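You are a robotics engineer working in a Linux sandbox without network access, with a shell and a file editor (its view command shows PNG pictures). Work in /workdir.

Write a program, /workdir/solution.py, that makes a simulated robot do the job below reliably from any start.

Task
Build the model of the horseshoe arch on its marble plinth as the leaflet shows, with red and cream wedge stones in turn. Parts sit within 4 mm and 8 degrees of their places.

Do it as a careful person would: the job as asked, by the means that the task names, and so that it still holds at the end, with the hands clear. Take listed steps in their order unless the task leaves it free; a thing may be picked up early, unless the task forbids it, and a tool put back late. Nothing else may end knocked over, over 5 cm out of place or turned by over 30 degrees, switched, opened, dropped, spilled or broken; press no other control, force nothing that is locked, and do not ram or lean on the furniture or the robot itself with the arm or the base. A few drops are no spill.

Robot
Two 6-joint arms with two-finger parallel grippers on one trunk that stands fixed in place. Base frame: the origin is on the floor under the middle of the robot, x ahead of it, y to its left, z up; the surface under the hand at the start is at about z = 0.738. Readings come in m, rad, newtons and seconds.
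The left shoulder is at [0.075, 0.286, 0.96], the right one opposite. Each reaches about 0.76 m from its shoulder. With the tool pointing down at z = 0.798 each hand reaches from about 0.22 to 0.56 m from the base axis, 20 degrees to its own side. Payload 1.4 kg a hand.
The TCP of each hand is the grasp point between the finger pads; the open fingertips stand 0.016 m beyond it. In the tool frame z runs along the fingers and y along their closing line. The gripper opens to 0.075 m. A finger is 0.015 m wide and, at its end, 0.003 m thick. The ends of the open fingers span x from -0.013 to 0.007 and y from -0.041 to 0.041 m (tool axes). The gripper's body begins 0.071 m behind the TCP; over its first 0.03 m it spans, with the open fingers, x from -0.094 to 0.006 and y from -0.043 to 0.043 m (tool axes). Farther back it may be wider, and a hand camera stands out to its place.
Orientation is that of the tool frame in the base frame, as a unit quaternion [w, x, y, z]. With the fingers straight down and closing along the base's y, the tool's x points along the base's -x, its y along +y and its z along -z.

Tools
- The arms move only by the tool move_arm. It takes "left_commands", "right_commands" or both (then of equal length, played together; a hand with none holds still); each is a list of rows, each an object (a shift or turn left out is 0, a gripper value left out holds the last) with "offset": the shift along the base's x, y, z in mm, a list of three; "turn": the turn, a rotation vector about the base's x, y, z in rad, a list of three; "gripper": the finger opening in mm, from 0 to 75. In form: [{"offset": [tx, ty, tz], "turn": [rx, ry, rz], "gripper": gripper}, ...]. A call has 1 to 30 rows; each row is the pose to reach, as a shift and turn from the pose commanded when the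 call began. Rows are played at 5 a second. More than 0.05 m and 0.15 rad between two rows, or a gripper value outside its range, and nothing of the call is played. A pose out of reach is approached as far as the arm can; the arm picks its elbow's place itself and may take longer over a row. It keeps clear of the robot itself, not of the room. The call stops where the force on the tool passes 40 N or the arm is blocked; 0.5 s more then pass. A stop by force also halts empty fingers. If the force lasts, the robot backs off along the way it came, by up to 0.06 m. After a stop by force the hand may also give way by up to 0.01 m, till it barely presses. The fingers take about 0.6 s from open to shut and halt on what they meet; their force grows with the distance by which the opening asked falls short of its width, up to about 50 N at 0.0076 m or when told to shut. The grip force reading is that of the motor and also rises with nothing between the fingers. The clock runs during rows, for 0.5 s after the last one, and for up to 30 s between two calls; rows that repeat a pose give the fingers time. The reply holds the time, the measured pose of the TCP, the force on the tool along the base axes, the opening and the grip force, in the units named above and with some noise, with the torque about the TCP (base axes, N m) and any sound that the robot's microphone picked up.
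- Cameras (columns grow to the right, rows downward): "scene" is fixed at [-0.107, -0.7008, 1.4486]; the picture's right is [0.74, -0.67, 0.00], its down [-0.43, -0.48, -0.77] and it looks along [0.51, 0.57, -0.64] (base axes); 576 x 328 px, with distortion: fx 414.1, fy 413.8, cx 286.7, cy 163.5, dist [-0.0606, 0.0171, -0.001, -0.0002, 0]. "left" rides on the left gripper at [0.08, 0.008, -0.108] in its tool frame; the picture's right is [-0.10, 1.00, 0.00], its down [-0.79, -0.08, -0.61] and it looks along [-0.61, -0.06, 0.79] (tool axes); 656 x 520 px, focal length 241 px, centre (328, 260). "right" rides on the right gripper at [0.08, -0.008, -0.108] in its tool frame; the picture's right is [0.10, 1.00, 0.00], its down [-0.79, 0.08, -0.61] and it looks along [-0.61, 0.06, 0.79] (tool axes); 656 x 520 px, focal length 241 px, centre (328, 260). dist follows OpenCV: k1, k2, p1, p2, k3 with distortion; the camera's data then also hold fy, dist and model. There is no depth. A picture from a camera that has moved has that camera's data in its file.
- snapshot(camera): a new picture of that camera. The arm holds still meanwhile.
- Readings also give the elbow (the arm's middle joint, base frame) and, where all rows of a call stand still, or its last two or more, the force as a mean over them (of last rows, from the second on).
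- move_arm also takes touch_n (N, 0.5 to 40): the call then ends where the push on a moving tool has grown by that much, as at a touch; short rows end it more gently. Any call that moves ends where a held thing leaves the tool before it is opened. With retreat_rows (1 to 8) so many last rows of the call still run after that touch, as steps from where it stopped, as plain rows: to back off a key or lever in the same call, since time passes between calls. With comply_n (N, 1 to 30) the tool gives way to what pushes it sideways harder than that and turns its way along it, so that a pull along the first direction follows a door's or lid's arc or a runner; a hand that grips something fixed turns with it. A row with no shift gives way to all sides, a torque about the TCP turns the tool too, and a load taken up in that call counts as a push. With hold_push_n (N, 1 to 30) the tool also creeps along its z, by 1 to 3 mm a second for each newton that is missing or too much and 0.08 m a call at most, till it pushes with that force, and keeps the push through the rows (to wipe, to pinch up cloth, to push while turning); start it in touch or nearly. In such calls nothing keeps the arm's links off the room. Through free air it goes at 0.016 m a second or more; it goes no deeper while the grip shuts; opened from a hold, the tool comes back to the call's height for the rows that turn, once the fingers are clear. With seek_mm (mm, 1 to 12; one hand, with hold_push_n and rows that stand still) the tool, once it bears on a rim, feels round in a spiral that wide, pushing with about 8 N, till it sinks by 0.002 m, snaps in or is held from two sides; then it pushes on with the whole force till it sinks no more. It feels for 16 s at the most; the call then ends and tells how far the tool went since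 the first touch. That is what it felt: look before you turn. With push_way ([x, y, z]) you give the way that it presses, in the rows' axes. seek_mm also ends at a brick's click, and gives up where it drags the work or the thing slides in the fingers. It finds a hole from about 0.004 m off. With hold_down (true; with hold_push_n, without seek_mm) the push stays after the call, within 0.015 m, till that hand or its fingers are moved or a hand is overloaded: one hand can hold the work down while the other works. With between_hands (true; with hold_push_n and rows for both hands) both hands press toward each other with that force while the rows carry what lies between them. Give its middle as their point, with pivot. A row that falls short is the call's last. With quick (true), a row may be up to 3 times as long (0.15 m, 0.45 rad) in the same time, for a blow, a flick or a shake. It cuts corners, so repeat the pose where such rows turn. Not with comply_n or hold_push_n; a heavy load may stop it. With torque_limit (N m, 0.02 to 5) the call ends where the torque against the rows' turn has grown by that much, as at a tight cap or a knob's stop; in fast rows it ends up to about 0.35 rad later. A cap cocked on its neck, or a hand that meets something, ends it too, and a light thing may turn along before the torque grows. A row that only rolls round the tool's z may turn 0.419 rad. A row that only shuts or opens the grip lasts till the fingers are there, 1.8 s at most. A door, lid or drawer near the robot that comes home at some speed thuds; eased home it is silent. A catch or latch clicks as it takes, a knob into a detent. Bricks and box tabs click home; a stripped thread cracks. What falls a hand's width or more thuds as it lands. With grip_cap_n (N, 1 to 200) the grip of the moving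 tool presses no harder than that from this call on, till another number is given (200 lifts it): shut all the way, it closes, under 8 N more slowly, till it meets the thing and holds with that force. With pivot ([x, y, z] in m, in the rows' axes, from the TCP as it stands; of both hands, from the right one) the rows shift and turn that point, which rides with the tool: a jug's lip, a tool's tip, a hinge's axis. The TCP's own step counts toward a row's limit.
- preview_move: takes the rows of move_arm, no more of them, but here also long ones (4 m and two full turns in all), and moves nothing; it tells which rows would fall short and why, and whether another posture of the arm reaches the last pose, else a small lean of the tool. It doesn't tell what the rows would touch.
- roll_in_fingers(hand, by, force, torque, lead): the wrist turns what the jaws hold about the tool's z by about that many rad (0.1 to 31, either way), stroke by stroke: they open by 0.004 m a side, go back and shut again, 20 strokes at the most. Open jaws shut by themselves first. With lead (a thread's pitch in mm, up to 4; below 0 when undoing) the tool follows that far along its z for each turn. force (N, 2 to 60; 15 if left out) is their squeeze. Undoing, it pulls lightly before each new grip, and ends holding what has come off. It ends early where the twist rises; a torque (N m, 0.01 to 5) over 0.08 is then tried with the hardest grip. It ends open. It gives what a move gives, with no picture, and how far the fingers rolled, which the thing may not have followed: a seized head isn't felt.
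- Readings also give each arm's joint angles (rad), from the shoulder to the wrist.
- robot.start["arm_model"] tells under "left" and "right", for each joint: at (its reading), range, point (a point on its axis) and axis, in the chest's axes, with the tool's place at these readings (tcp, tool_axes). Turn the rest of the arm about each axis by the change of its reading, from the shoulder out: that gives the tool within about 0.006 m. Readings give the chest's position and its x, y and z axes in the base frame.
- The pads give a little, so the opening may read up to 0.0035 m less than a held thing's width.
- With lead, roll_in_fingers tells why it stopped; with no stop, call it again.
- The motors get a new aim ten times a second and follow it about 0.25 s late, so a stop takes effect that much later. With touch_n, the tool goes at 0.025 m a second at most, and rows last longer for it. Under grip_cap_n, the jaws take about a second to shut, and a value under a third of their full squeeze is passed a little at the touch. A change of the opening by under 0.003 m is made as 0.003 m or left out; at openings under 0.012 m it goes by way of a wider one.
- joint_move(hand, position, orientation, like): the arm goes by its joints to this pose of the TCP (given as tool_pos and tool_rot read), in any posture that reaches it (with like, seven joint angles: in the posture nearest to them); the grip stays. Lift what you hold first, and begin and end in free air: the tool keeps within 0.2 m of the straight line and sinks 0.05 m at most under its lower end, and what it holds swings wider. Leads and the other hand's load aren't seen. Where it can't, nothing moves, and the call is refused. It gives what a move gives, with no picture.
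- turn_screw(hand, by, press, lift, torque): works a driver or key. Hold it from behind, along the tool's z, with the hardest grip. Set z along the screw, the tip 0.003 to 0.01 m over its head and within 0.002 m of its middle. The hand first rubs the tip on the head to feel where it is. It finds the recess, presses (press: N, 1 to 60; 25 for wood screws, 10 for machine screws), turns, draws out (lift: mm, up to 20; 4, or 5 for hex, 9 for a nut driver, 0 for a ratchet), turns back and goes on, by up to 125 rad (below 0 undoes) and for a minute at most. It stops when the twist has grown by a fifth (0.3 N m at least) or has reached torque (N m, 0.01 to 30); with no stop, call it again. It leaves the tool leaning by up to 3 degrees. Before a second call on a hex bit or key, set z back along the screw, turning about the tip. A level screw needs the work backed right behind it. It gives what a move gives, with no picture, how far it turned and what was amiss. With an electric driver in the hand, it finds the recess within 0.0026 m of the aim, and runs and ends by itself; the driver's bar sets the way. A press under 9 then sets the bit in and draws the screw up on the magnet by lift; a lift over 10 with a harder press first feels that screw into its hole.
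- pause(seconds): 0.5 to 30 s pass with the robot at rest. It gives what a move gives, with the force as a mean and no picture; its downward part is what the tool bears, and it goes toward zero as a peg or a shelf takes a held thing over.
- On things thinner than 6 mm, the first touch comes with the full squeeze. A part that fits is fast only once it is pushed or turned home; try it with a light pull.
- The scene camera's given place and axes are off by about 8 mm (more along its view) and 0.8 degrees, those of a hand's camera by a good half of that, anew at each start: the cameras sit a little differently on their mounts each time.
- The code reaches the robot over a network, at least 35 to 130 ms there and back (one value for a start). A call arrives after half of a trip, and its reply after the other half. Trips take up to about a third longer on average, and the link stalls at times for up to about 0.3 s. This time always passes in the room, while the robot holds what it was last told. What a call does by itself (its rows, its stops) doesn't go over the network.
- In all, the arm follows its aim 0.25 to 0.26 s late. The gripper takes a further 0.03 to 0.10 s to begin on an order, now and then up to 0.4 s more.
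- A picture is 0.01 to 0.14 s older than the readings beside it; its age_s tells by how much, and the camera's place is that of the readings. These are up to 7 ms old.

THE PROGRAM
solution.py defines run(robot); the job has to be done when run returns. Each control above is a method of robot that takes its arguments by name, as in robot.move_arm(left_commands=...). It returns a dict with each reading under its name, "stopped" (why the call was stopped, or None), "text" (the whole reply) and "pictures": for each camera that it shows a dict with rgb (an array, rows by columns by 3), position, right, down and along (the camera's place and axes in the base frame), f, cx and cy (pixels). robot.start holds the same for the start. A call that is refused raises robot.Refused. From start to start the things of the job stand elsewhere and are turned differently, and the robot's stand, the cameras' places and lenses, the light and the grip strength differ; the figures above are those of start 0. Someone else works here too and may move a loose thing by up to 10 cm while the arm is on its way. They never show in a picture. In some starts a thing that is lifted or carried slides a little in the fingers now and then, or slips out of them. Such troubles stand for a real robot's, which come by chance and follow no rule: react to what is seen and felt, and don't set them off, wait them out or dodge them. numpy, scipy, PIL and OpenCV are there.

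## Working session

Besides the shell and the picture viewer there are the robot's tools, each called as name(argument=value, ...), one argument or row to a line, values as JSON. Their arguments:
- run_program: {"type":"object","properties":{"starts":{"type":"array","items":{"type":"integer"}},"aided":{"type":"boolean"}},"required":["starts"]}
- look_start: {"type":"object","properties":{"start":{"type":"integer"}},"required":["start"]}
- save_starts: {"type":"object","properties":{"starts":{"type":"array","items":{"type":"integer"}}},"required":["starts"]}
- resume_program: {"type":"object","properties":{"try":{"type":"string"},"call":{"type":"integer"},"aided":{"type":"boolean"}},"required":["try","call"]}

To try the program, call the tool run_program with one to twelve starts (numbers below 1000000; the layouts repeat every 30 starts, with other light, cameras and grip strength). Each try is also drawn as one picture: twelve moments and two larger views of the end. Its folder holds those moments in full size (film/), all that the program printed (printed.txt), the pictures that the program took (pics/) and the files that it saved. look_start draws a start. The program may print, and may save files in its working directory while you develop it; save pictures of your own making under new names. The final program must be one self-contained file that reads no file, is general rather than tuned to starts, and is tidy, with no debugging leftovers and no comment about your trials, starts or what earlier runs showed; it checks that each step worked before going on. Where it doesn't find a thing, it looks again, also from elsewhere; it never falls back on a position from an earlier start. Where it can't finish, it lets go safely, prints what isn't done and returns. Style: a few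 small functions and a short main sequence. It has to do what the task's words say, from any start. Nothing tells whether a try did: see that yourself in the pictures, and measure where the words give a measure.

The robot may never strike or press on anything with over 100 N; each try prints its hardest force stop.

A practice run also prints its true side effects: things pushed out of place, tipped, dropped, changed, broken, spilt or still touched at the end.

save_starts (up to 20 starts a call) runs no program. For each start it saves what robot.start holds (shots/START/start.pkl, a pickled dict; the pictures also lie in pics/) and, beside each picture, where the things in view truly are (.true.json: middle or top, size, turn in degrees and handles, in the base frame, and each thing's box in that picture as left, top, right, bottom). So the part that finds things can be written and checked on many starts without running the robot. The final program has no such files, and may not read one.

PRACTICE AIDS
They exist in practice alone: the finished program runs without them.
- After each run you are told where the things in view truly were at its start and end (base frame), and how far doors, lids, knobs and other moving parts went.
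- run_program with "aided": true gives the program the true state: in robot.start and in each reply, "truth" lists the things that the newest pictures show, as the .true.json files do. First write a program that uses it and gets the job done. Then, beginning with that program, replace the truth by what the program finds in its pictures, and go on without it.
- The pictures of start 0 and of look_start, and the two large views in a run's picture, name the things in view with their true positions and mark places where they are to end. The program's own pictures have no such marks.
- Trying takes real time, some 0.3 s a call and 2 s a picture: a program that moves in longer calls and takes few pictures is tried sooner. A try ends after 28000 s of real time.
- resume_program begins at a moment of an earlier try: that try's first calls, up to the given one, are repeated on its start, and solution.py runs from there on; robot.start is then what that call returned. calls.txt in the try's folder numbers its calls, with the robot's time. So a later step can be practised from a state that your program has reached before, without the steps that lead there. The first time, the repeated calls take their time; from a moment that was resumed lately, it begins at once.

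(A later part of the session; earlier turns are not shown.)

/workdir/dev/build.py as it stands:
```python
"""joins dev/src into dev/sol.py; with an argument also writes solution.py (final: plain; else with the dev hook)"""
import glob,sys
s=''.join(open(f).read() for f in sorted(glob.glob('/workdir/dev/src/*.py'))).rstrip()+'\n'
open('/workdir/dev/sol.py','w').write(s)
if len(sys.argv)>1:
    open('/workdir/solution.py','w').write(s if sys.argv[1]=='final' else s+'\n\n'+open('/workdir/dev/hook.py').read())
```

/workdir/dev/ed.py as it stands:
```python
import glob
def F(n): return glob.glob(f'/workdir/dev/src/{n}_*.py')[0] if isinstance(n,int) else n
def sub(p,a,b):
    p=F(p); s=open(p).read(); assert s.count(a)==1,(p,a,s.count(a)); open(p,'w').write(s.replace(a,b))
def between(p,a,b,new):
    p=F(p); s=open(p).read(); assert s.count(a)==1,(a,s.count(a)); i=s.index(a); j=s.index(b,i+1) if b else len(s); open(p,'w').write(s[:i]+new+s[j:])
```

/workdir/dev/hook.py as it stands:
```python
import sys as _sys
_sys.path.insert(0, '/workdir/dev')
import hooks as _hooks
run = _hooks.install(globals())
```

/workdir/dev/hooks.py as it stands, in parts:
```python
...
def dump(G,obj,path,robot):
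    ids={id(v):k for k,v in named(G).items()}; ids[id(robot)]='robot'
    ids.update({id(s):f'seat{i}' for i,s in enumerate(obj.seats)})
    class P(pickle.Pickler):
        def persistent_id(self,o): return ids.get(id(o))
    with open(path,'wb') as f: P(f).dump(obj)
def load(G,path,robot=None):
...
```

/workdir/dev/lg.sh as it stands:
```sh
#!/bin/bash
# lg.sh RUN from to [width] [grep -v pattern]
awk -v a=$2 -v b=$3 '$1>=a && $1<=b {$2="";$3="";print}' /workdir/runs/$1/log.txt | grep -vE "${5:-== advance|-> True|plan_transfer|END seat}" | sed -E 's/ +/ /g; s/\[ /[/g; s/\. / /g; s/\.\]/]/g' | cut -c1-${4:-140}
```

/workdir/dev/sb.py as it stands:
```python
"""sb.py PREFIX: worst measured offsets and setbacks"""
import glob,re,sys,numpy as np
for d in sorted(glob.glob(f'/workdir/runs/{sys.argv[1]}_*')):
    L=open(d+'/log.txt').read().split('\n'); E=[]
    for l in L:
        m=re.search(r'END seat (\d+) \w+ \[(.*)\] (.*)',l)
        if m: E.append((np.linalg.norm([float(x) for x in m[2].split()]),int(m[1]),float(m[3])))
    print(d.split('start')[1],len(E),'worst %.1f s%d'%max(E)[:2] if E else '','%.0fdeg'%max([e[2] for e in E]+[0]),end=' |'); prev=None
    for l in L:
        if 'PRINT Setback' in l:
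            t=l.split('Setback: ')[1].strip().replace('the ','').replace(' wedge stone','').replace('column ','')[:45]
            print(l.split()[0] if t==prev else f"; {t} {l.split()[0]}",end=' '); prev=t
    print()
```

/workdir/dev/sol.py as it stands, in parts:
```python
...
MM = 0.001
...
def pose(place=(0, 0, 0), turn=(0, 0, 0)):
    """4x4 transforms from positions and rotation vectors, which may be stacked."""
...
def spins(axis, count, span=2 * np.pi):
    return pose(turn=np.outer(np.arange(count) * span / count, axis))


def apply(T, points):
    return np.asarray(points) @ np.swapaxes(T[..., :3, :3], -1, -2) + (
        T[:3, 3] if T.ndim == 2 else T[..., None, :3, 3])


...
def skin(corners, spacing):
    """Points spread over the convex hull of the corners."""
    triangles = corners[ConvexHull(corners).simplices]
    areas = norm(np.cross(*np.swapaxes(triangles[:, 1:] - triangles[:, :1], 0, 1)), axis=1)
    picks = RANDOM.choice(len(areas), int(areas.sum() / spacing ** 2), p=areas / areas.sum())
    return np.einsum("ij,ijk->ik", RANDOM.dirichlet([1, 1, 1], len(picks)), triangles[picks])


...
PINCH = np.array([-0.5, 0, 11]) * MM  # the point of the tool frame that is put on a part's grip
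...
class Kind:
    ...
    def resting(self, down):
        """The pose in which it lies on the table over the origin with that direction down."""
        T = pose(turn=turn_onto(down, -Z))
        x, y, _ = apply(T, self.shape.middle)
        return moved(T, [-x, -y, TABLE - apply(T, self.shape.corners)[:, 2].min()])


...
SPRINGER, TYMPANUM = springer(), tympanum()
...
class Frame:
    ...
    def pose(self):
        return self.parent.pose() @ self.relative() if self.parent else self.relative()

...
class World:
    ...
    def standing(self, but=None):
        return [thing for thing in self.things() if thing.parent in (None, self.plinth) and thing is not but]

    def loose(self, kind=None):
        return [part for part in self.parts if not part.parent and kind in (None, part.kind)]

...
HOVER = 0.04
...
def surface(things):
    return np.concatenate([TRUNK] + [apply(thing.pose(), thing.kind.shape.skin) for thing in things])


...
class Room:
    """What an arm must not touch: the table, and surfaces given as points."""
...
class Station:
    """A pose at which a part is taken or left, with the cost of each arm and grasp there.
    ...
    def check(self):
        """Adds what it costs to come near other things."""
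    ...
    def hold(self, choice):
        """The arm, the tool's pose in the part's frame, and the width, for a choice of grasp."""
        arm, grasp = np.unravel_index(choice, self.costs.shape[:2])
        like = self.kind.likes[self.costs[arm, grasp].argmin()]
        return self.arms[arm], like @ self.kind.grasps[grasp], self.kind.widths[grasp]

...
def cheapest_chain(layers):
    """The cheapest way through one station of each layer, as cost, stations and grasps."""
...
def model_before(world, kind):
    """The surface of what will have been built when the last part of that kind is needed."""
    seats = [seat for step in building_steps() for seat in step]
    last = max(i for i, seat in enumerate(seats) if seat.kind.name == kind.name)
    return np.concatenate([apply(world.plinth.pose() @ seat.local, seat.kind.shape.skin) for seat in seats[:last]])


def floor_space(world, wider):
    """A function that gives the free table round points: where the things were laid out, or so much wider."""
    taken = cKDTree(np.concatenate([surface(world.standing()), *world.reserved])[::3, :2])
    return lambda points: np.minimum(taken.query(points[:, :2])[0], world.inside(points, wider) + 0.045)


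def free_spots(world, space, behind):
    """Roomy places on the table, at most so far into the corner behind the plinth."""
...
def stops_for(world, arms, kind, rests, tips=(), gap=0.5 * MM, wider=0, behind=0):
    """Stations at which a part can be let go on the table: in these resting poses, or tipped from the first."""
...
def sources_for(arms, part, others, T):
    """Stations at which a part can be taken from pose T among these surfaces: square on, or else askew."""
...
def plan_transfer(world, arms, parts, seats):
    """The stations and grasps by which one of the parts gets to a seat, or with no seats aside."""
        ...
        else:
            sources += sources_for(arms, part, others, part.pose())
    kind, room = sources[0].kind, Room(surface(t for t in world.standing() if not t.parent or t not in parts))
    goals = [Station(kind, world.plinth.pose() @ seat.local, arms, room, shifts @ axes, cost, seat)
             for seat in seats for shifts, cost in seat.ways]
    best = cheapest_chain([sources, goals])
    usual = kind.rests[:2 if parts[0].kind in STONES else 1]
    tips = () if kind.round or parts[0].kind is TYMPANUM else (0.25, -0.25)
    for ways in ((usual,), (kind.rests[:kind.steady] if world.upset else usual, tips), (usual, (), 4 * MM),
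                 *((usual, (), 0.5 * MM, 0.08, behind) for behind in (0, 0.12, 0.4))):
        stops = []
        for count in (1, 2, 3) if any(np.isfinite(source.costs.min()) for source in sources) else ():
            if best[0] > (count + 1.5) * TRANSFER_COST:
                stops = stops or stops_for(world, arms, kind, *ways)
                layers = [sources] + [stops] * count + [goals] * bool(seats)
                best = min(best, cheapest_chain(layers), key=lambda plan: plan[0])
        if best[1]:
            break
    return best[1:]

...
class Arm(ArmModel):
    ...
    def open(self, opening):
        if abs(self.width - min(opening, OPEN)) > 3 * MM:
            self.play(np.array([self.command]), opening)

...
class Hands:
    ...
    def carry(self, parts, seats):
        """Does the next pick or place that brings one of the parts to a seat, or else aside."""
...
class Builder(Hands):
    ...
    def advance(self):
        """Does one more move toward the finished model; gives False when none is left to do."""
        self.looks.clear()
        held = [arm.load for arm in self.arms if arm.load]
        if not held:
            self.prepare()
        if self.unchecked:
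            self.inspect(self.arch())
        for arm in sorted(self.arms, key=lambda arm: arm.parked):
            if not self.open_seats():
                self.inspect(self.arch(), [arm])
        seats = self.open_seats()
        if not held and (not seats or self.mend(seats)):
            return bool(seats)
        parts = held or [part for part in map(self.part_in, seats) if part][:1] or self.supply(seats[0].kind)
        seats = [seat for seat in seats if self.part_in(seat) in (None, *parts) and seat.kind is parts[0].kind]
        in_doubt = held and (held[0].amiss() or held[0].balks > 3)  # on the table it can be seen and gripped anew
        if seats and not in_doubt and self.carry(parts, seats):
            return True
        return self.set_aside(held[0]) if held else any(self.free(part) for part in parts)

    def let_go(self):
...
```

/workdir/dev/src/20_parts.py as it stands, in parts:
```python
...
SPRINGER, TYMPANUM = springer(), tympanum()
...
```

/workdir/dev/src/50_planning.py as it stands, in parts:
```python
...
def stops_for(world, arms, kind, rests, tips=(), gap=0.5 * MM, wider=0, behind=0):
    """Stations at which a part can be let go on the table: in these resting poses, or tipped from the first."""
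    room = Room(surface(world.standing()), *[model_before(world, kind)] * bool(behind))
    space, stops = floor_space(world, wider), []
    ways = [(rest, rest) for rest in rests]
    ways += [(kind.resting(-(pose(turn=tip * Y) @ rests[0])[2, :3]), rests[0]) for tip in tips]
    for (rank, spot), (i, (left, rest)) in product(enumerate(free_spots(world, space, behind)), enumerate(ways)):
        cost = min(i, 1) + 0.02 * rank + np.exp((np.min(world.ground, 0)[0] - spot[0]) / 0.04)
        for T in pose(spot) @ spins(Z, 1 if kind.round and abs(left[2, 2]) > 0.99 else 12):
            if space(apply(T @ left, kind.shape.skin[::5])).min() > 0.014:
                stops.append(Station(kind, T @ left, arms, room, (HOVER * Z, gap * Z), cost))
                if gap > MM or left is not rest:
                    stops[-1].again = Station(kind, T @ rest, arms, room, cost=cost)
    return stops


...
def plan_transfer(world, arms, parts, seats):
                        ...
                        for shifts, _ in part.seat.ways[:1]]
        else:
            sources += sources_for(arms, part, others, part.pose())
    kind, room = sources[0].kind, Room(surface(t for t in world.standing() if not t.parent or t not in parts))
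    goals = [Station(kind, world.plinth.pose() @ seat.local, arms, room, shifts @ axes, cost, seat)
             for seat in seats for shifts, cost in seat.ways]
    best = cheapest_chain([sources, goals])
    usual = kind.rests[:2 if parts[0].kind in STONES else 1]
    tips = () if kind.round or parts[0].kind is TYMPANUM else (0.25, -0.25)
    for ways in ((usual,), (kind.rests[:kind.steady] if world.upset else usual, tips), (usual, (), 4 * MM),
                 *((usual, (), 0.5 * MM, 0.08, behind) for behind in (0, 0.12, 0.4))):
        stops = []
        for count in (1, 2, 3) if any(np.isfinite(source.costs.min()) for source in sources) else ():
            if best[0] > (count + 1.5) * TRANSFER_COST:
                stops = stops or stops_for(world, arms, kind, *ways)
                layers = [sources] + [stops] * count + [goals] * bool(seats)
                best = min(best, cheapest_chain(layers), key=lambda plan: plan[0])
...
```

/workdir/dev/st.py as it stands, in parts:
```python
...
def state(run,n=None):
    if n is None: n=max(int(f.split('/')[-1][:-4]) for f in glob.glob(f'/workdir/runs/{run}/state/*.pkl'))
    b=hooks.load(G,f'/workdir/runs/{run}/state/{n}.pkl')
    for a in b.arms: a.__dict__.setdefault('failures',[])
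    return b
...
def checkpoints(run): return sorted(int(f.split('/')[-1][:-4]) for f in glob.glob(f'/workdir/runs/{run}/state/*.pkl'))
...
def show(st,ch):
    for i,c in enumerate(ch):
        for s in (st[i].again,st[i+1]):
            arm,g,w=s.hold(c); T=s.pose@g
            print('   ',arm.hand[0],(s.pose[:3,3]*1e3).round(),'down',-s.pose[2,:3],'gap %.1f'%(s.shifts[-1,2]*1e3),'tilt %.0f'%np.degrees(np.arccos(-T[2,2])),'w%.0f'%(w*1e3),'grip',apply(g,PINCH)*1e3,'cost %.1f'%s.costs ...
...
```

```bash
cd /workdir/dev; export OMP_NUM_THREADS=1; python sb.py 084; ./lg.sh 084_start2049 470 9999 170 '== advance|-> True|END seat' | head -150
```

```text
2049 7 worst 0.8 s3 0deg |; springer block slipped out of fingers 53 ; red slipped out of fingers 113 ; shaft is not where it was 412 
360 18 worst 1.2 s13 1deg |; cream slipped out of fingers 442 460 ; cream is not where it was 492 494 
361 18 worst 3.1 s16 2deg |; tympanum panel slid in fingers 257 ; red slid in fingers 404 
362 18 worst 1.3 s11 1deg |
363 18 worst 1.3 s12 1deg |
364 18 worst 1.8 s12 1deg |
365 18 worst 1.7 s13 1deg |; foot does not show where it was 70 ; tympanum panel slid in fingers 304 ; cream slid in fingers 487 ; hand does not get to its place 562 
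366 18 worst 1.1 s12 1deg |; there is no free way for arm 493 
367 18 worst 2.0 s9 1deg |
368 18 worst 2.1 s14 2deg |; foot does not show where it was 25 ; capital slipped out of fingers 161 ; hand does not get to its place 362 ; red slipped out of fingers 499 
369 18 worst 1.9 s9 1deg |; capital is not where it was 176 ; red slipped out of fingers 500 532 
370 18 worst 2.2 s10 1deg |; red slipped out of fingers 610 
474 pic120 r off [-0.2 -0.1 -2.4] [-4 4 1] w37.2 n18 mar 0.83/0.3 sha 0.63/0.4 sha 0.80/0.9
474 inspect []
474 arch
474 plan_transfer [left right] [capital[729 285] capital[600 -241]] [seat4 seat5]
474 -> [[St(capital [600 -241 738]) St(capital [494 -26 846])] [295]]
474 pick St(capital [600 -241 738]) 295 right tilt 30 grip [0 0 15] w41 cost 1.7 q [6 50 84 16 92 8]
476 pic121 r off [-0.6 2.4 2.7] [-3 -6 2] w55.3 n18 cap 0.80/1.0 red 0.62/1.0
479 pic122 r off [-0.6 0.4 -0.2] [2 1 -1] w55.3 n18 cap 0.69/1.0 red 0.66/0.8
482 pic123 r off [-2.1 -0.3 -6 ] [-2 9 0] w40.8 n18 cap 0.71/0.9 red 0.65/1.0 load [0.4 -0.1 -0.1 2.9 1.5 0.2]
482 plan_transfer [left right] [capital[599 -242]] [seat4 seat5]
482 -> [[St(capital [599 -242 772]) St(capital [494 -26 846])] [481]]
482 place St(capital [494 -26 846]) 481 right tilt 30 grip [0.7 -0.8 14.9] w41 cost 3.2 q [31 34 85 30 85 -4]
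484 pic124 r off [1.4 1.2 -3 ] [-2 6 -8] w40.8 n18 mar 0.79/0.6 cap 0.73/0.9 sha 0.64/0.9 load [0.5 -0.1 -0.1 1.2 1.6 0.2]
486 pic125 r off [-0.4 0.7 -0.1] [1 0 1] w40.8 n18 mar 0.77/0.6 cap 0.74/0.9 sha 0.66/0.9 load [0.5 -0.1 -0 1.1 1.4 0.1]
486 advance_to right [0 0 44] [0 0 1000] 0.0035
488 pic126 r off [0 0.5 1.9] [1 -2 -0] w40.8 n18 mar 0.75/0.6 cap 0.73/0.9 sha 0.68/0.9 load [0.4 -0.1 -0 0.4 1.6 0.3]
488 advance_to right [0 0 1] [0 0 1000] 0.004
492 pic127 r off [0.3 0.6 2.5] [1 -4 -2] w40.8 n18 mar 0.71/0.6 cap 0.71/0.8 sha 0.65/0.7 load [0.5 -0.1 -0.1 0.2 3 0.4]
497 pic128 r off [-1.1 0.2 -5.5] [-6 8 -2] w54.9 n18 mar 0.74/0.5 cap 0.75/0.9 sha 0.59/0.5
497 inspect []
497 arch
497 plan_transfer [left right] [capital[729 285]] [seat5]
497 -> [[St(capital [729 285 738]) St(capital [504 117 846])] [173]]
497 pick St(capital [729 285 738]) 173 left tilt 42 grip [-5.3 0 18 ] w41 cost 4.8 q [2 76 39 23 91 4]
500 pic129 l off [0.9 3.1 3.7] [-1 -1 4] w55.3 n18 cap 0.70/1.0 red 0.82/1.0
503 pic130 l off [-0.1 -1.6 -1.8] [2 5 -0] w55.3 n18 cap 0.61/1.0 red 0.71/1.0
505 pic131 l off [-0.3 -0.2 -0.5] [0 3 -1] w55.3 n18 cap 0.61/1.0 red 0.77/1.0
508 pic132 l off [0.7 1.1 2.2] [-1 -1 2] w41.0 n18 cap 0.60/0.9 red 0.82/1.0 load [0.1 0.1 -0 2 3.9 0.6]
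508 plan_transfer [left right] [capital[730 287]] [seat5]
508 -> [[St(capital [730 287 781]) St(capital [504 117 846])] [240]]
508 place St(capital [504 117 846]) 240 left tilt 42 grip [1.4 5.6 17.5] w41 cost 3.3 q [24 21 111 6 92 6]
510 pic133 l off [1.3 -1 0.6] [-2 -1 1] w41.0 n18 mar 0.69/0.5 cap 0.71/0.9 sha 0.76/0.9 load [-0 0.1 0.1 1 5.8 0.8]
512 pic134 l off [-0.3 -1.2 0.1] [0 0 -1] w41.0 n18 mar 0.65/0.5 cap 0.70/0.9 sha 0.78/0.9 load [-0.1 0.1 0.1 0.5 6.6 0.6]
512 advance_to left [0 0 44] [0 0 1000] 0.0035
514 pic135 l off [0.5 -0.5 4.6] [-4 -7 1] w41.0 n18 mar 0.63/0.5 cap 0.70/0.9 sha 0.80/0.9 load [-0.1 0.1 0.1 -0.2 7.7 0.6]
516 pic136 l off [0.4 -0.4 5.3] [-4 -6 1] w40.8 n18 mar 0.63/0.5 cap 0.66/0.9 sha 0.79/0.9 load [-0.1 0.1 0.1 -0.4 10.1 0.4]
518 pic137 l off [0.4 -0.4 6.3] [-3 -4 1] w40.8 n18 mar 0.62/0.5 cap 0.67/0.9 sha 0.78/0.9 load [-0.2 0.1 0.2 -0.7 12.3 0.6]
518 -> False
520 pic138 l off [0.4 -0.1 -0.6] [-0 1 3] w40.8 n18 mar 0.65/0.5 cap 0.66/0.9 sha 0.76/0.9 load [-0 0.1 0.2 -0.7 13.8 0.3]
520 advance_to left [0 0 44] [0 0 1000] 0.0035
522 pic139 l off [0.5 -0.1 3.6] [-1 -3 3] w40.8 n18 mar 0.64/0.5 cap 0.65/0.9 sha 0.80/0.9 load [-0.1 0.1 0.2 -0.5 16.3 0.2]
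524 pic140 l off [-0.1 0.1 0.6] [0 0 2] w40.8 n18 mar 0.61/0.5 cap 0.69/0.9 sha 0.80/0.9 load [-0.1 0.1 0.2 -0.7 18.9 0.2]
524 advance_to left [0 0 1] [0 0 1000] 0.004
528 pic141 l off [0.3 0.1 2.5] [-3 -1 -0] w40.8 n18 mar 0.57/0.6 cap 0.66/0.9 sha 0.78/0.9 load [-0.1 0.1 0.1 -0.8 21.2 0.4]
533 pic142 l off [-0.6 0.1 -4.2] [4 10 -2] w54.9 n18 mar 0.64/0.5 cap 0.71/1.0 sha 0.78/0.5
533 inspect []
533 arch
533 plan_transfer [left right] [springer[705 -311] springer[643 203]] [seat6 seat7]
533 -> [[St(springer [701 -309 738]) St(springer [493 -27 870])] [617]]
533 pick St(springer [701 -309 738]) 617 right tilt 48 grip [1 0 20] w30 cost 2.0 q [4 65 61 12 116 30]
536 pic143 r off [1.8 1.2 4.9] [4 -2 5] w43.8 n18 spr 0.72/1.0 red 0.79/0.9
539 pic144 r off [0.2 0.3 1.3] [-1 0 2] w43.8 n18 spr 0.84/1.0 red 0.81/1.0
542 pic145 r off [-0.8 -0 -7 ] [-0 11 1] w29.9 n18 spr 0.96/0.6 red 0.82/1.0 load [-0.1 -0 0.1 -2.5 1.1 -2 ]
542 plan_transfer [left right] [springer[704 -311]] [seat6 seat7]
542 -> [[St(springer [700 -309 770]) St(springer [493 -27 870])] [1201]]
542 place St(springer [493 -27 870]) 1201 right tilt 48 grip [1 -0 21.2] w30 cost 3.4 q [21 34 84 35 48 -50]
544 pic146 r off [0.2 -1.3 -1.8] [-2 4 -4] w29.9 n18 mar 0.65/0.3 spr 0.88/0.6 cap 0.70/1.0 load [0.1 -0.1 0.2 -3 4.3 -3 ]
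546 pic147 r off [0.1 0.6 -1.5] [1 -2 -0] w29.9 n18 mar 0.78/0.3 spr 0.92/0.6 cap 0.70/1.0 load [0.1 -0.1 0.2 -2.9 4.3 -4.4]
546 advance_to right [0 0 20] [0 0 1000] 0.0035
548 pic148 r off [-0.3 0.6 1.8] [3 -1 -2] w29.9 n18 mar 0.83/0.3 spr 0.93/0.6 cap 0.64/1.0 load [0.2 -0.1 0.1 -2.7 6.3 -5.2]
548 advance_to right [0 0 1] [0 0 1000] 0.0025
551 pic149 r off [-0.2 0.5 -0.6] [3 0 1] w29.9 n18 mar 0.91/0.3 spr 0.85/0.6 cap 0.51/0.7 load [0.2 -0.1 0.2 -3 5.7 -4.3]
556 pic150 r off [-0.4 -0.6 -2.3] [-1 5 0] w43.9 n18 mar 0.73/0.3 spr 0.77/1.0 cap 0.54/0.6
556 inspect [springer[493 -22]] [right]
556 look_at [493 -22 887] [right] [250 65 1008]
558 pic151 r off [0.1 -0.9 -4 ] [-8 13 -1] w43.9 n18 mar 0.61/0.6 spr 0.76/1.0 cap 0.61/0.5
558 arch s6[0.5,-0.1,-0.3]0m78
558 plan_transfer [left right] [springer[643 203]] [seat7]
558 -> [[] []]
558 free springer[643 203]
558 make_room springer[643 203]
558 blockers [left right] springer[643 203]
558 -> []
558 -> False
558 set_aside springer[643 203]
558 plan_transfer [left right] [springer[643 203]] []
558 -> [[] []]
558 make_room springer[643 203] 2
558 blockers [left right] springer[643 203]
558 -> []
558 -> False
558 -> False
558 -> False
559 PRINT The plinth stays 22 cm from where it stood; pushing it back would loosen the arch.
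559 PRINT Not in place: springer block, tympanum panel, red wedge stone, red wedge stone, cream wedge stone, cream wedge stone, red wedge stone, red wedge stone, cream we
```

```bash
cd /workdir/dev; export OMP_NUM_THREADS=1; cat > t1.py <<'E'
from st import *
from sol import *
b=state('084_start2049'); w=b.world
loose(w)
p=w.loose(SPRINGER)[0]; print(p.pose())
others=surface(w.standing(p))
S=sources_for(b.arms,p,others,p.pose())
print(len(S),[round(float(s.check().costs.min()),1) for s in S])
for s in S:
    c=s.costs.min(2).ravel()
    for ch in np.flatnonzero(np.isfinite(c))[:8]:
        arm,g,wd=s.hold(ch); T=s.pose@g
        print(s.wide,ch,arm.hand,'tilt %.0f'%np.degrees(np.arccos(-T[2,2])),wd,apply(g,PINCH)*1e3,c[ch])
print(len(w.reserved), w.upset)
for wider,behind in ((0,0),(0.08,0),(0.08,.12),(0.08,.4)):
    sp=free_spots(w,floor_space(w,wider),behind); print(wider,behind,[(s[:2]*1e3).round().tolist() for s in sp])
E
python t1.py; ./lg.sh 084_start2049 20 75 170 '== advance|-> True|END seat' | head -50
```

```text
   cream wedge stone [573. 330. 751.] down [ 1.  -0.  -0.2] True
   cream wedge stone [563. 236. 751.] down [ 1.  -0.  -0.2] True
   cream wedge stone [488. 223. 751.] down [ 1.  -0.  -0.2] True
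   red wedge stone [672. 356. 751.] down [ 1.  -0.  -0.2] True
   red wedge stone [502. 294. 751.] down [ 1.  -0.  -0.2] True
   red wedge stone [ 682. -221.  751.] down [ 1.  -0.  -0.2] True
   cream wedge stone [ 638. -150.  751.] down [ 1.  -0.  -0.2] True
   red wedge stone [ 749. -204.  751.] down [ 1.  -0.  -0.2] True
   tympanum panel [491. 447. 782.] down [-0. -0. -1.] True
   red wedge stone [ 550. -160.  751.] down [ 1.  -0.  -0.2] True
   springer block [643. 203. 756.] down [ 0. -0.  1.] True
[[ 0.6  0.8 -0.   0.6]
 [ 0.8 -0.6 -0.   0.2]
 [-0.   0.  -1.   0.8]
 [ 0.   0.   0.   1. ]]
9 [inf, inf, inf, inf, 5.5, inf, inf, inf, inf]
True 66 left tilt 18 0.03 [ 1.  0. 20.] 14.654125
True 68 left tilt 24 0.03 [ 1.  0. 20.] 5.5374227
True 186 left tilt 18 0.03 [ 2.  0. 28.] 13.513399
True 426 left tilt 18 0.03 [-12.   0.  28.] 9.69181
True 548 left tilt 24 0.03 [18.  0. 28.] 11.067439
1 True
0 0 [[681.0, -329.0], [621.0, -305.0], [585.0, -245.0], [717.0, -377.0]]
0.08 0 [[693.0, -353.0], [717.0, -413.0], [633.0, -317.0], [597.0, -269.0], [633.0, -377.0], [573.0, 499.0], [633.0, 499.0], [705.0, 499.0], [741.0, -473.0], [765.0, 499.0], [549.0, -233.0]]
0.08 0.12 [[693.0, -353.0], [717.0, -413.0], [633.0, -317.0], [741.0, -305.0], [597.0, -269.0], [633.0, -377.0], [573.0, 499.0], [633.0, 499.0], [753.0, -365.0], [705.0, 499.0], [669.0, 283.0], [741.0, -473.0], [765.0, 475.0], [729.0, 343.0], [609.0, 271.0], [549.0, -233.0]]
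0.08 0.4 [[669.0, -5.0], [669.0, 55.0], [693.0, -353.0], [705.0, -53.0], [717.0, -413.0], [705.0, 103.0], [633.0, -317.0], [741.0, -101.0], [621.0, -53.0], [741.0, -305.0], [597.0, -269.0], [717.0, 271.0], [717.0, 163.0], [621.0, 103.0], [633.0, -377.0], [573.0, 499.0], [729.0, 19.0], [609.0, 7.0], [633.0, 499.0], [753.0, -365.0]]
20 pic9 r off [-0.5 1.5 0.4] [2 -2 4] w75.0 n17 mar 0.78/1.0 foo 0.81/1.0 cap 0.87/1.0
20 look_at [585 -347 763]
22 pic10 r off [-0.5 -1.6 -2.1] [4 8 -2] w75.0 n17 mar 0.79/1.0 foo 0.82/1.0 cap 0.83/1.0
22 look_at [585 413 763]
25 pic11 l off [-2.3 2.3 1.2] [1 -1 10] w75.0 n18 mar 0.83/0.9 tym 0.87/1.0 red 0.84/1.0
25 look_at [489 447 782]
27 pic12 l off [2.1 2.2 -2.1] [-4 -3 -2] w75.0 n18 mar 0.84/0.7 tym 0.84/1.0 red 0.82/1.0
27 draw_plinth_near
27 plan_stand [left right] [715 33 738]
27 -> [495 43 738]
27 set_aside cream[476 95]
27 plan_transfer [left right] [cream[476 95]] []
27 -> [[St(cream [476 95 751]) St(cream [573 343 751])] [10]]
27 pick St(cream [476 95 751]) 10 left tilt 20 grip [0 0 4] w30 cost 1.6 q [24 52 76 50 69 -84]
29 pic13 l off [1.1 2 2 ] [2 -2 8] w43.9 n18 mar 0.54/0.2 cre 0.78/1.0 red 0.84/0.4
32 pic14 l off [-1.3 -0.6 -1.4] [-1 1 -5] w43.9 n18 mar 0.47/0.1 cre 0.71/1.0 red 0.81/0.5
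35 pic15 l off [-1.7 0 -3.8] [2 8 -2] w29.5 n18 mar 0.53/0.2 cre 0.80/0.7 red 0.84/0.4 load [-0.2 0.1 0.2 -0.1 -7.4 2.1]
35 plan_transfer [left right] [cream[475 96]] []
35 -> [[St(cream [475 96 789]) St(cream [573 331 751])] [840]]
35 place St(cream [573 331 751]) 840 left tilt 20 grip [1.4 0.1 2.5] w30 cost 3.2 q [-3 55 73 32 88 -1]
37 pic16 l off [2.2 -3.1 5 ] [-2 -5 -11] w29.5 n18 mar 0.71/0.7 cre 0.96/0.7 cre 0.85/1.0 load [0.4 -0 -2.3 -0.4 -17.7 1.5]
42 pic17 l off [-1 -0.2 -5.5] [-2 11 2] w43.6 n18 mar 0.69/0.7 cre 0.92/1.0 sha 0.90/0.2
42 set_aside springer[583 135]
42 plan_transfer [left right] [springer[583 135]] []
42 -> [[St(springer [578 136 738]) St(springer [581 415 738])] [11]]
42 pick St(springer [578 136 738]) 11 left tilt 30 grip [1 0 20] w30 cost 1.7 q [19 52 79 19 95 13]
44 pic18 l off [0.4 -1.4 4.5] [-5 -6 -2] w43.6 n18 mar 0.74/0.7 spr 0.88/1.0 red 0.93/0.4
47 pic19 l off [-0.6 0.1 -0.6] [2 0 1] w43.6 n18 mar 0.74/0.5 spr 0.78/1.0 red 0.81/0.9
50 pic20 l off [-1.4 0.2 -3.9] [2 3 2] w29.9 n18 mar 0.72/0.6 spr 0.83/0.8 red 0.90/0.4 load [0.4 -0 -0.6 -2.6 -6.3 -1.4]
50 plan_transfer [left right] [springer[582 135]] []
50 -> [[St(springer [578 136 774]) St(springer [581 415 738])] [600]]
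50 place St(springer [581 415 738]) 600 left tilt 30 grip [2.1 -0 20.1] w30 cost 3.2 q [-13 51 82 18 83 -10]
53 forget springer[602 273]
53 !! SETBACK the springer block slipped out of the fingers
53 PRINT Setback: the springer block slipped out of the fingers
53 look_at [602 273 763]
55 pic21 l off [0.5 -2.3 -3.8] [-0 4 -7] w44.5 n20 mar 0.81/1.0 cre 0.83/1.0 red 0.84/1.0 LOW shaft[657 285]
55 look_at [642 257 756]
57 pic22 l off [0 1 2.2] [-8 -5 -1] w44.5 n20 mar 0.80/0.9 red 0.71/1.0 cre 0.77/1.0 LOW shaft[657 285] springer[801 46]
57 forget springer[801 46]
57 forget springer[820 205]
57 draw_plinth_near
57 set_aside cream[584 -21]
57 plan_transfer [left right] [cream[584 -21]] []
57 -> [[St(cream [584 -21 751]) St(cream [585 415 751])] [40]]
57 pick St(cream [584 -21 751]) 40 left tilt 40 grip [0 0 4] w30 cost 2.0 q [29 65 59 18 73 -18]
59 pic23 l off [2.6 1 4.8] [-1 -6 9] w44.5 n18 mar 0.67/0.5 cre 0.87/1.0 red 0.83/1.0
62 pic24 l off [-0.9 -0.6 -0.5] [2 1 1] w44.5 n18 mar 0.69/0.3 cre 0.74/1.0 red 0.66/1.0
65 pic25 l off [-1.6 -0.2 -6.8] [2 7 2] w29.6 n18 mar 0.71/0.5 cre 0.88/0.7 red 0.81/1.0 load [-0.3 0.1 -0.3 -1.6 4.3 -1.4]
65 plan_transfer [left right] [cream[583 -21]] []
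```

View /workdir/runs/084_start2049/film.png

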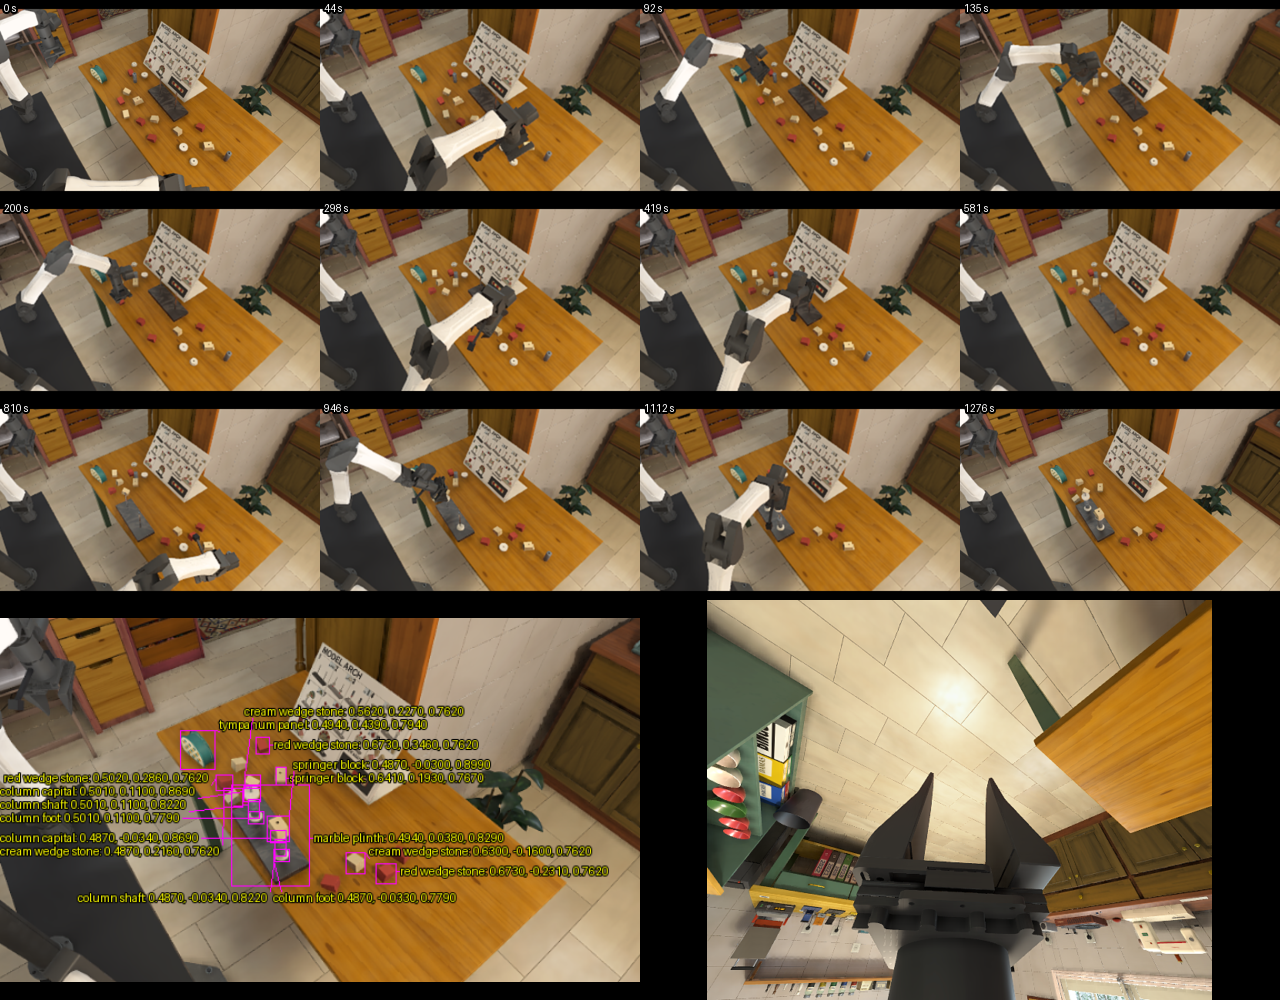

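```bash
cd /workdir/dev; export OMP_NUM_THREADS=1; python - <<'E'
from ed import *
between(50,"    for ways in ((usual,), (kind.rests[:kind.steady] if world.upset else usual, tips)","        stops = []\n","""    steady = kind.rests[:kind.steady] if world.upset else usual
    outlying = [(*poses, 0.5 * MM, 0.08, behind) for poses in ((usual, ()), (steady, tips)) for behind in (0, 0.12, 0.4)]
    for ways in ((usual,), (steady, tips), (usual, (), 4 * MM), *outlying):
""")
sub(60,"""        if seats and not in_doubt and self.carry(parts, seats):
            return True
""","""        if seats and not in_doubt and self.carry(parts, seats):
            self.world.reserved = []
            return True
""")
E
python build.py; cat > t1.py <<'E'
from st import *
from sol import *
b=state('084_start2049'); w=b.world
p=w.loose(SPRINGER)[0]
for clear in (0,1):
    if clear: w.reserved=[]
    t=time.time(); st,ch=plan_transfer(w,b.arms,[p],[b.seats[7]]); print(clear,time.time()-t,len(st)); show(st,ch)
print(checkpoints('084_start2049')[-3:])
E
python t1.py; awk 'length>120 {print FILENAME": "FNR": "length}' src/*.py
```

```text
0 8.407722473144531 0
1 12.671903848648071 0
[533, 542, 558]
src/50_planning.py: 276: 121
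```

```bash
cd /workdir/dev; export OMP_NUM_THREADS=1; cat > t1.py <<'E'
from st import *
from sol import *
b=state('084_start2049'); w=b.world
p=w.loose(SPRINGER)[0]; w.reserved=[]
t=time.time(); st,ch=plan_transfer(w,b.arms,[p],[]); print(time.time()-t,len(st)); show(st,ch)
kind=SPRINGER; arms=b.arms
src=sources_for(arms,p,surface(w.standing(p)),p.pose())
seat=b.seats[7]; axes=w.plinth.pose()[:3,:3].T; room=Room(surface(w.standing()))
goals=[Station(kind,w.plinth.pose()@seat.local,arms,room,sh@axes,c,seat) for sh,c in seat.ways]
print('goal',goals[0].check().costs.min(), np.isfinite(goals[0].costs).sum((1,2)))
for behind in (0.12,0.4):
    stops=stops_for(w,arms,kind,kind.rests[:5],(0.25,-0.25),0.5*MM,0.08,behind); print(len(stops))
    for n in (1,2,3,4,5,6):
        t=time.time(); c,st,ch=cheapest_chain([src]+[stops]*n+[goals]); print(behind,n,c,time.time()-t)
        if st: show(st,ch); break
E
python t1.py
```

```text
1.5573303699493408 2
    l [646. 206. 774.] down [ 0. -0.  1.] gap 0.0 tilt 18 w30 grip [ 1.  0. 20.] cost 14.7
    l [585. 420. 774.] down [ 0. -0.  1.] gap 0.5 tilt 18 w30 grip [ 1.  0. 20.] cost 4.4
goal 1.9683719 [56  8]
1517
0.12 1 inf 0.01710796356201172
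0.12 2 inf 0.03709840774536133
0.12 3 inf 0.04287910461425781
0.12 4 inf 0.4665486812591553
0.12 5 inf 0.3416106700897217
0.12 6 inf 0.5962679386138916
1680
0.4 1 inf 0.018621444702148438
0.4 2 inf 0.03950214385986328
0.4 3 inf 0.05402803421020508
0.4 4 inf 0.0711672306060791
0.4 5 inf 0.09348368644714355
0.4 6 inf 0.11131620407104492
```

```bash
cd /workdir/dev; export OMP_NUM_THREADS=1; cat > t1.py <<'E'
from st import *
from sol import *
b=state('084_start2049'); w=b.world
p=w.loose(SPRINGER)[0]; w.reserved=[]
kind=SPRINGER; arms=b.arms
def stops_for(world, arms, kind, rests, tips=(), gap=0.5 * MM, wider=0, behind=0):
    room = Room(surface(world.standing()), *[model_before(world, kind)] * bool(behind))
    space, stops = floor_space(world, wider), []
    ways = [(rest, rest) for rest in rests]
    ways += [(kind.resting(-(pose(turn=tip * Y) @ rest)[2, :3]), rest) for rest in rests[:3] for tip in tips]
    for (rank, spot), (i, (left, rest)) in product(enumerate(free_spots(world, space, behind)), enumerate(ways)):
        cost = min(i, 1) + 0.02 * rank + np.exp((np.min(world.ground, 0)[0] - spot[0]) / 0.04)
        for T in pose(spot) @ spins(Z, 1 if kind.round and abs(left[2, 2]) > 0.99 else 12):
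            if space(apply(T @ left, kind.shape.skin[::5])).min() > 0.014:
                stops.append(Station(kind, T @ left, arms, room, (HOVER * Z, gap * Z), cost))
                if gap > MM or left is not rest:
                    stops[-1].again = Station(kind, T @ rest, arms, room, cost=cost)
    return stops
src=sources_for(arms,p,surface(w.standing(p)),p.pose())
seat=b.seats[7]; axes=w.plinth.pose()[:3,:3].T; room=Room(surface(w.standing()))
goals=[Station(kind,w.plinth.pose()@seat.local,arms,room,sh@axes,c,seat) for sh,c in seat.ways]
for tips in ((0.25,-0.25),(0.4,-0.4)):
    t=time.time(); stops=stops_for(w,arms,kind,kind.rests[:5],tips,0.5*MM,0.08,0.12); print(len(stops),time.time()-t)
    for n in (1,2,3,4,5,6):
        t=time.time(); c,st,ch=cheapest_chain([src]+[stops]*n+[goals]); print(tips,n,c,time.time()-t)
        if st: show(st,ch); break
E
python t1.py
```

```text
2399 5.575085401535034
(0.25, -0.25) 1 inf 0.2482290267944336
(0.25, -0.25) 2 inf 0.07682323455810547
(0.25, -0.25) 3 36.356096267700195 2.047008991241455
    l [646. 206. 774.] down [ 0. -0.  1.] gap 0.0 tilt 24 w30 grip [ 1.  0. 20.] cost 5.5
    l [591. 271. 769.] down [ 1.  -0.   0.2] gap 0.5 tilt 52 w30 grip [ 1.  0. 20.] cost 3.5
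    l [591. 271. 761.] down [ 1. -0. -0.] gap 0.0 tilt 18 w30 grip [ 1.  0. 20.] cost 3.9
    l [573. 434. 769.] down [ 1.  -0.   0.2] gap 0.5 tilt 4 w30 grip [ 1.  0. 20.] cost 5.2
    l [573. 433. 761.] down [ 1. -0. -0.] gap 0.0 tilt 30 w30 grip [-12.   0.  28.] cost 5.6
    l [609. 463. 744.] down [ 0.2 -0.  -1. ] gap 0.5 tilt 46 w30 grip [-12.   0.  28.] cost 4.9
    l [612. 467. 738.] down [-0. -0. -1.] gap 0.0 tilt 42 w40 grip [ 3.  0. 31.] cost 4.5
    l [505. 117. 870.] down [-0. -0. -1.] gap 1.0 tilt 42 w40 grip [ 3.  0. 31.] cost 3.3
2375 5.795432806015015
(0.4, -0.4) 1 inf 0.06591606140136719
(0.4, -0.4) 2 inf 0.07632279396057129
(0.4, -0.4) 3 31.341485023498535 2.563939094543457
    l [646. 206. 774.] down [ 0. -0.  1.] gap 0.0 tilt 24 w30 grip [ 1.  0. 20.] cost 5.5
    l [573. 397. 773.] down [ 0.9 -0.   0.4] gap 0.5 tilt 43 w30 grip [ 1.  0. 20.] cost 3.6
    l [573. 397. 761.] down [ 1. -0. -0.] gap 0.0 tilt 0 w30 grip [ 1.  0. 20.] cost 4.3
    l [628. 271. 773.] down [ 0.9 -0.   0.4] gap 0.5 tilt 23 w30 grip [ 1.  0. 20.] cost 3.2
    l [627. 271. 761.] down [ 1. -0. -0.] gap 0.0 tilt 48 w30 grip [ 1.  0. 20.] cost 3.2
    l [561. 496. 747.] down [ 0.4 -0.  -0.9] gap 0.5 tilt 19 w30 grip [ 1.  0. 20.] cost 3.8
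    l [561. 504. 738.] down [-0. -0. -1.] gap 0.0 tilt 30 w40 grip [ 3.  0. 31.] cost 4.5
    l [505. 117. 870.] down [-0. -0. -1.] gap 1.0 tilt 30 w40 grip [ 3.  0. 31.] cost 3.2
```

```bash
cd /workdir/dev; export OMP_NUM_THREADS=1; python - <<'E'
from ed import *
sub(50,'''def stops_for(world, arms, kind, rests, tips=(), gap=0.5 * MM, wider=0, behind=0):
    """Stations at which a part can be let go on the table: in these resting poses, or tipped from the first."""''',
'''def stops_for(world, arms, kind, rests, tipped=(), gap=0.5 * MM, wider=0, behind=0):
    """Stations at which a part can be let go on the table: in some resting poses, or a little tipped from others."""''')
sub(50,"""    ways += [(kind.resting(-(pose(turn=tip * Y) @ rests[0])[2, :3]), rests[0]) for tip in tips]
""","""    ways += [(kind.resting(-(pose(turn=tip * Y) @ rest)[2, :3]), rest) for rest in tipped for tip in (0.25, -0.25)]
""")
between(50,"    tips = () if kind.round or parts[0].kind is TYMPANUM","        stops = []\n","""    steady = kind.rests[:kind.steady] if world.upset else usual
    tipped = [] if kind.round or parts[0].kind is TYMPANUM else steady[:3]
    outlying = [(usual, (), 0.5 * MM, 0.08, behind) for behind in (0, 0.12, 0.4)]
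    for ways in ((usual,), (steady, tipped[:1]), (usual, (), 4 * MM), *outlying,
                 (steady, tipped, 0.5 * MM, 0.08, 0.12)):
""")
E
sed -n 258,292p src/50_planning.py; python build.py x; awk 'length>120 {print FILENAME": "FNR": "length}' src/*.py; python - <<'E'
import json
c=json.load(open('cfg0.json')); c['states']=[['084_start2049',558]]; c['patch']='self.world.reserved=[]'; json.dump(c,open('cfg.json','w'))
E
grep -nE "^ *55[789]" ../runs/084_start2049/calls.txt | cut -c1-120
```

```text
    """The stations and grasps by which one of the parts gets to a seat, or with no seats aside."""
    sources, axes = [], world.plinth.pose()[:3, :3].T
    for part in parts:
        others = surface(world.standing(part))
        if part.parent in arms:
            sources.append(source_in_hand(arms, part))
        elif part.parent:
            sources += [Station(part.kind, part.pose(), arms, Room(others), (shifts - shifts[-1]) @ axes, owner=part)
                        for shifts, _ in part.seat.ways[:1]]
        else:
            sources += sources_for(arms, part, others, part.pose())
    kind, room = sources[0].kind, Room(surface(t for t in world.standing() if not t.parent or t not in parts))
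    goals = [Station(kind, world.plinth.pose() @ seat.local, arms, room, shifts @ axes, cost, seat)
             for seat in seats for shifts, cost in seat.ways]
    best = cheapest_chain([sources, goals])
    usual = kind.rests[:2 if parts[0].kind in STONES else 1]
    steady = kind.rests[:kind.steady] if world.upset else usual
    tipped = [] if kind.round or parts[0].kind is TYMPANUM else steady[:3]
    outlying = [(usual, (), 0.5 * MM, 0.08, behind) for behind in (0, 0.12, 0.4)]
    for ways in ((usual,), (steady, tipped[:1]), (usual, (), 4 * MM), *outlying,
                 (steady, tipped, 0.5 * MM, 0.08, 0.12)):
        stops = []
        for count in (1, 2, 3) if any(np.isfinite(source.costs.min()) for source in sources) else ():
            if best[0] > (count + 1.5) * TRANSFER_COST:
                stops = stops or stops_for(world, arms, kind, *ways)
                layers = [sources] + [stops] * count + [goals] * bool(seats)
                best = min(best, cheapest_chain(layers), key=lambda plan: plan[0])
        if best[1]:
            break
    return best[1:]


def has_toppled(part):
    """Whether it is the panel and lies on a face, where the fingers cannot span it."""
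    return part.kind is TYMPANUM and not part.parent and abs(part.pose()[2, 1]) > 0.7
557:557 1265.5 s move_arm
558:558 1265.5 s snapshot
559:559 1275.7 s move_arm
```

resume_program(
  try="084_start2049",
  call=558,
)

```text
start 2049: the program ran to its end; ended at 2363 s after 452 calls; force stops 0; side effects: none; picture: runs/085_start2049/film.png
truly, at the start (base frame, m): marble plinth middle [0.711, 0.023, 0.829], turned -94.0 degrees; column foot middle [0.739, 0.408, 0.757], turned -171.0 degrees; column shaft middle [0.658, 0.274, 0.784], turned 12.0 degrees; column capital middle [0.729, 0.274, 0.761], turned -117.0 degrees; springer block middle [0.581, 0.127, 0.767], turned 172.0 degrees; column foot middle [0.583, -0.331, 0.757], turned -49.0 degrees; column shaft middle [0.715, -0.416, 0.784], turned 92.0 degrees; column capital middle [0.59, -0.25, 0.761], turned 106.0 degrees; springer block middle [0.694, -0.322, 0.767], turned 146.0 degrees; tympanum panel middle [0.494, 0.439, 0.794], turned -82.0 degrees; red wedge stone middle [0.501, 0.186, 0.762], turned -93.0 degrees; cream wedge stone middle [0.58, -0.03, 0.762], turned -56.0 degrees; red wedge stone middle [0.673, 0.346, 0.762], turned -102.0 degrees; cream wedge stone middle [0.63, -0.16, 0.762], turned -89.0 degrees; red wedge stone middle [0.512, 0.003, 0.762], turned -76.0 degrees; cream wedge stone middle [0.566, 0.224, 0.762], turned -58.0 degrees
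truly, at the end (base frame, m): marble plinth middle [0.494, 0.038, 0.829], turned -95.0 degrees; column foot middle [0.501, 0.11, 0.779], turned 158.0 degrees; column shaft middle [0.501, 0.11, 0.822], turned 35.0 degrees; column capital middle [0.501, 0.11, 0.869], turned -137.0 degrees; springer block middle [0.5, 0.105, 0.899], turned 85.0 degrees; column foot middle [0.487, -0.033, 0.779], turned -157.0 degrees; column shaft middle [0.487, -0.034, 0.822], turned 125.0 degrees; column capital middle [0.487, -0.034, 0.869], turned 146.0 degrees; springer block middle [0.488, -0.03, 0.899], turned -95.0 degrees; tympanum panel middle [0.494, 0.038, 0.934], turned 85.0 degrees; red wedge stone middle [0.502, 0.112, 0.93], turned -96.0 degrees; cream wedge stone middle [0.488, -0.028, 0.954], turned -95.0 degrees; red wedge stone middle [0.49, -0.011, 0.973], turned 85.0 degrees; cream wedge stone middle [0.497, 0.064, 0.986], turned 84.0 degrees; red wedge stone middle [0.488, -0.038, 0.93], turned -95.0 degrees; cream wedge stone middle [0.492, 0.012, 0.986], turned 85.0 degrees
3 setbacks; calls 1010 pics 164 cpu 278 MB 394 real 2307; The arch is built.
```

```bash
cd /workdir/dev; export OMP_NUM_THREADS=1; python sb.py 085; cp cfg0.json cfg.json; python build.py final; mkdir -p ../tmp/src_086; cp src/*.py ../tmp/src_086/; cp ../solution.py ../tmp/solution_086.py; tail -9 ../solution.py; grep -nE "open\(['\"]|import |pickle|/workdir|truth|print\(" ../solution.py; cat ends.py; md5sum ../solution.py
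```

```text
2049 18 worst 2.6 s9 1deg |; springer block is not where it was 592 594 
                    return


def run(robot):
    builder = Builder(robot)
    builder.persist(builder.advance, 16)
    builder.persist(builder.let_go, 3)
    builder.persist(builder.clear_hands, 1)
    builder.report()
8:from contextlib import suppress
9:from copy import copy
10:from itertools import product
12:import cv2
13:import numpy as np
14:from numpy.linalg import inv, norm
15:from scipy.spatial import ConvexHull, cKDTree
16:from scipy.spatial.transform import Rotation
2337:            print(f"The plinth stays {100 * away:.0f} cm from where it stood; pushing it back would loosen the arch.")
2338:        print("Not in place: " + ", ".join(self.undone()) if self.undone() else "The arch is built.")
2348:                print("Setback:", setback)
"""ends.py PREFIX: mosaic of each try's last picture"""
import glob,sys,cv2,numpy as np
T=[]
for d in sorted(glob.glob(f'/workdir/runs/{sys.argv[1]}_*')):
    f=sorted(glob.glob(d+'/pics/*.png'),key=lambda f:int(f.split('/')[-1].split('_')[0]))[-1]
    im=cv2.imread(f)[0:360,128:528].copy(); im=cv2.resize(im[::-1,::-1],(360,324),interpolation=cv2.INTER_AREA)
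    cv2.putText(im,d.split('start')[1],(5,20),0,.7,(255,255,0),2); T.append(im)
T+=[0*T[0]]*(-len(T)%4)
cv2.imwrite('/workdir/tmp/m.png',np.vstack([np.hstack(T[i:i+4]) for i in range(0,len(T),4)]))
31f558965039ba03eeabc0f61763ab15  ../solution.py
```

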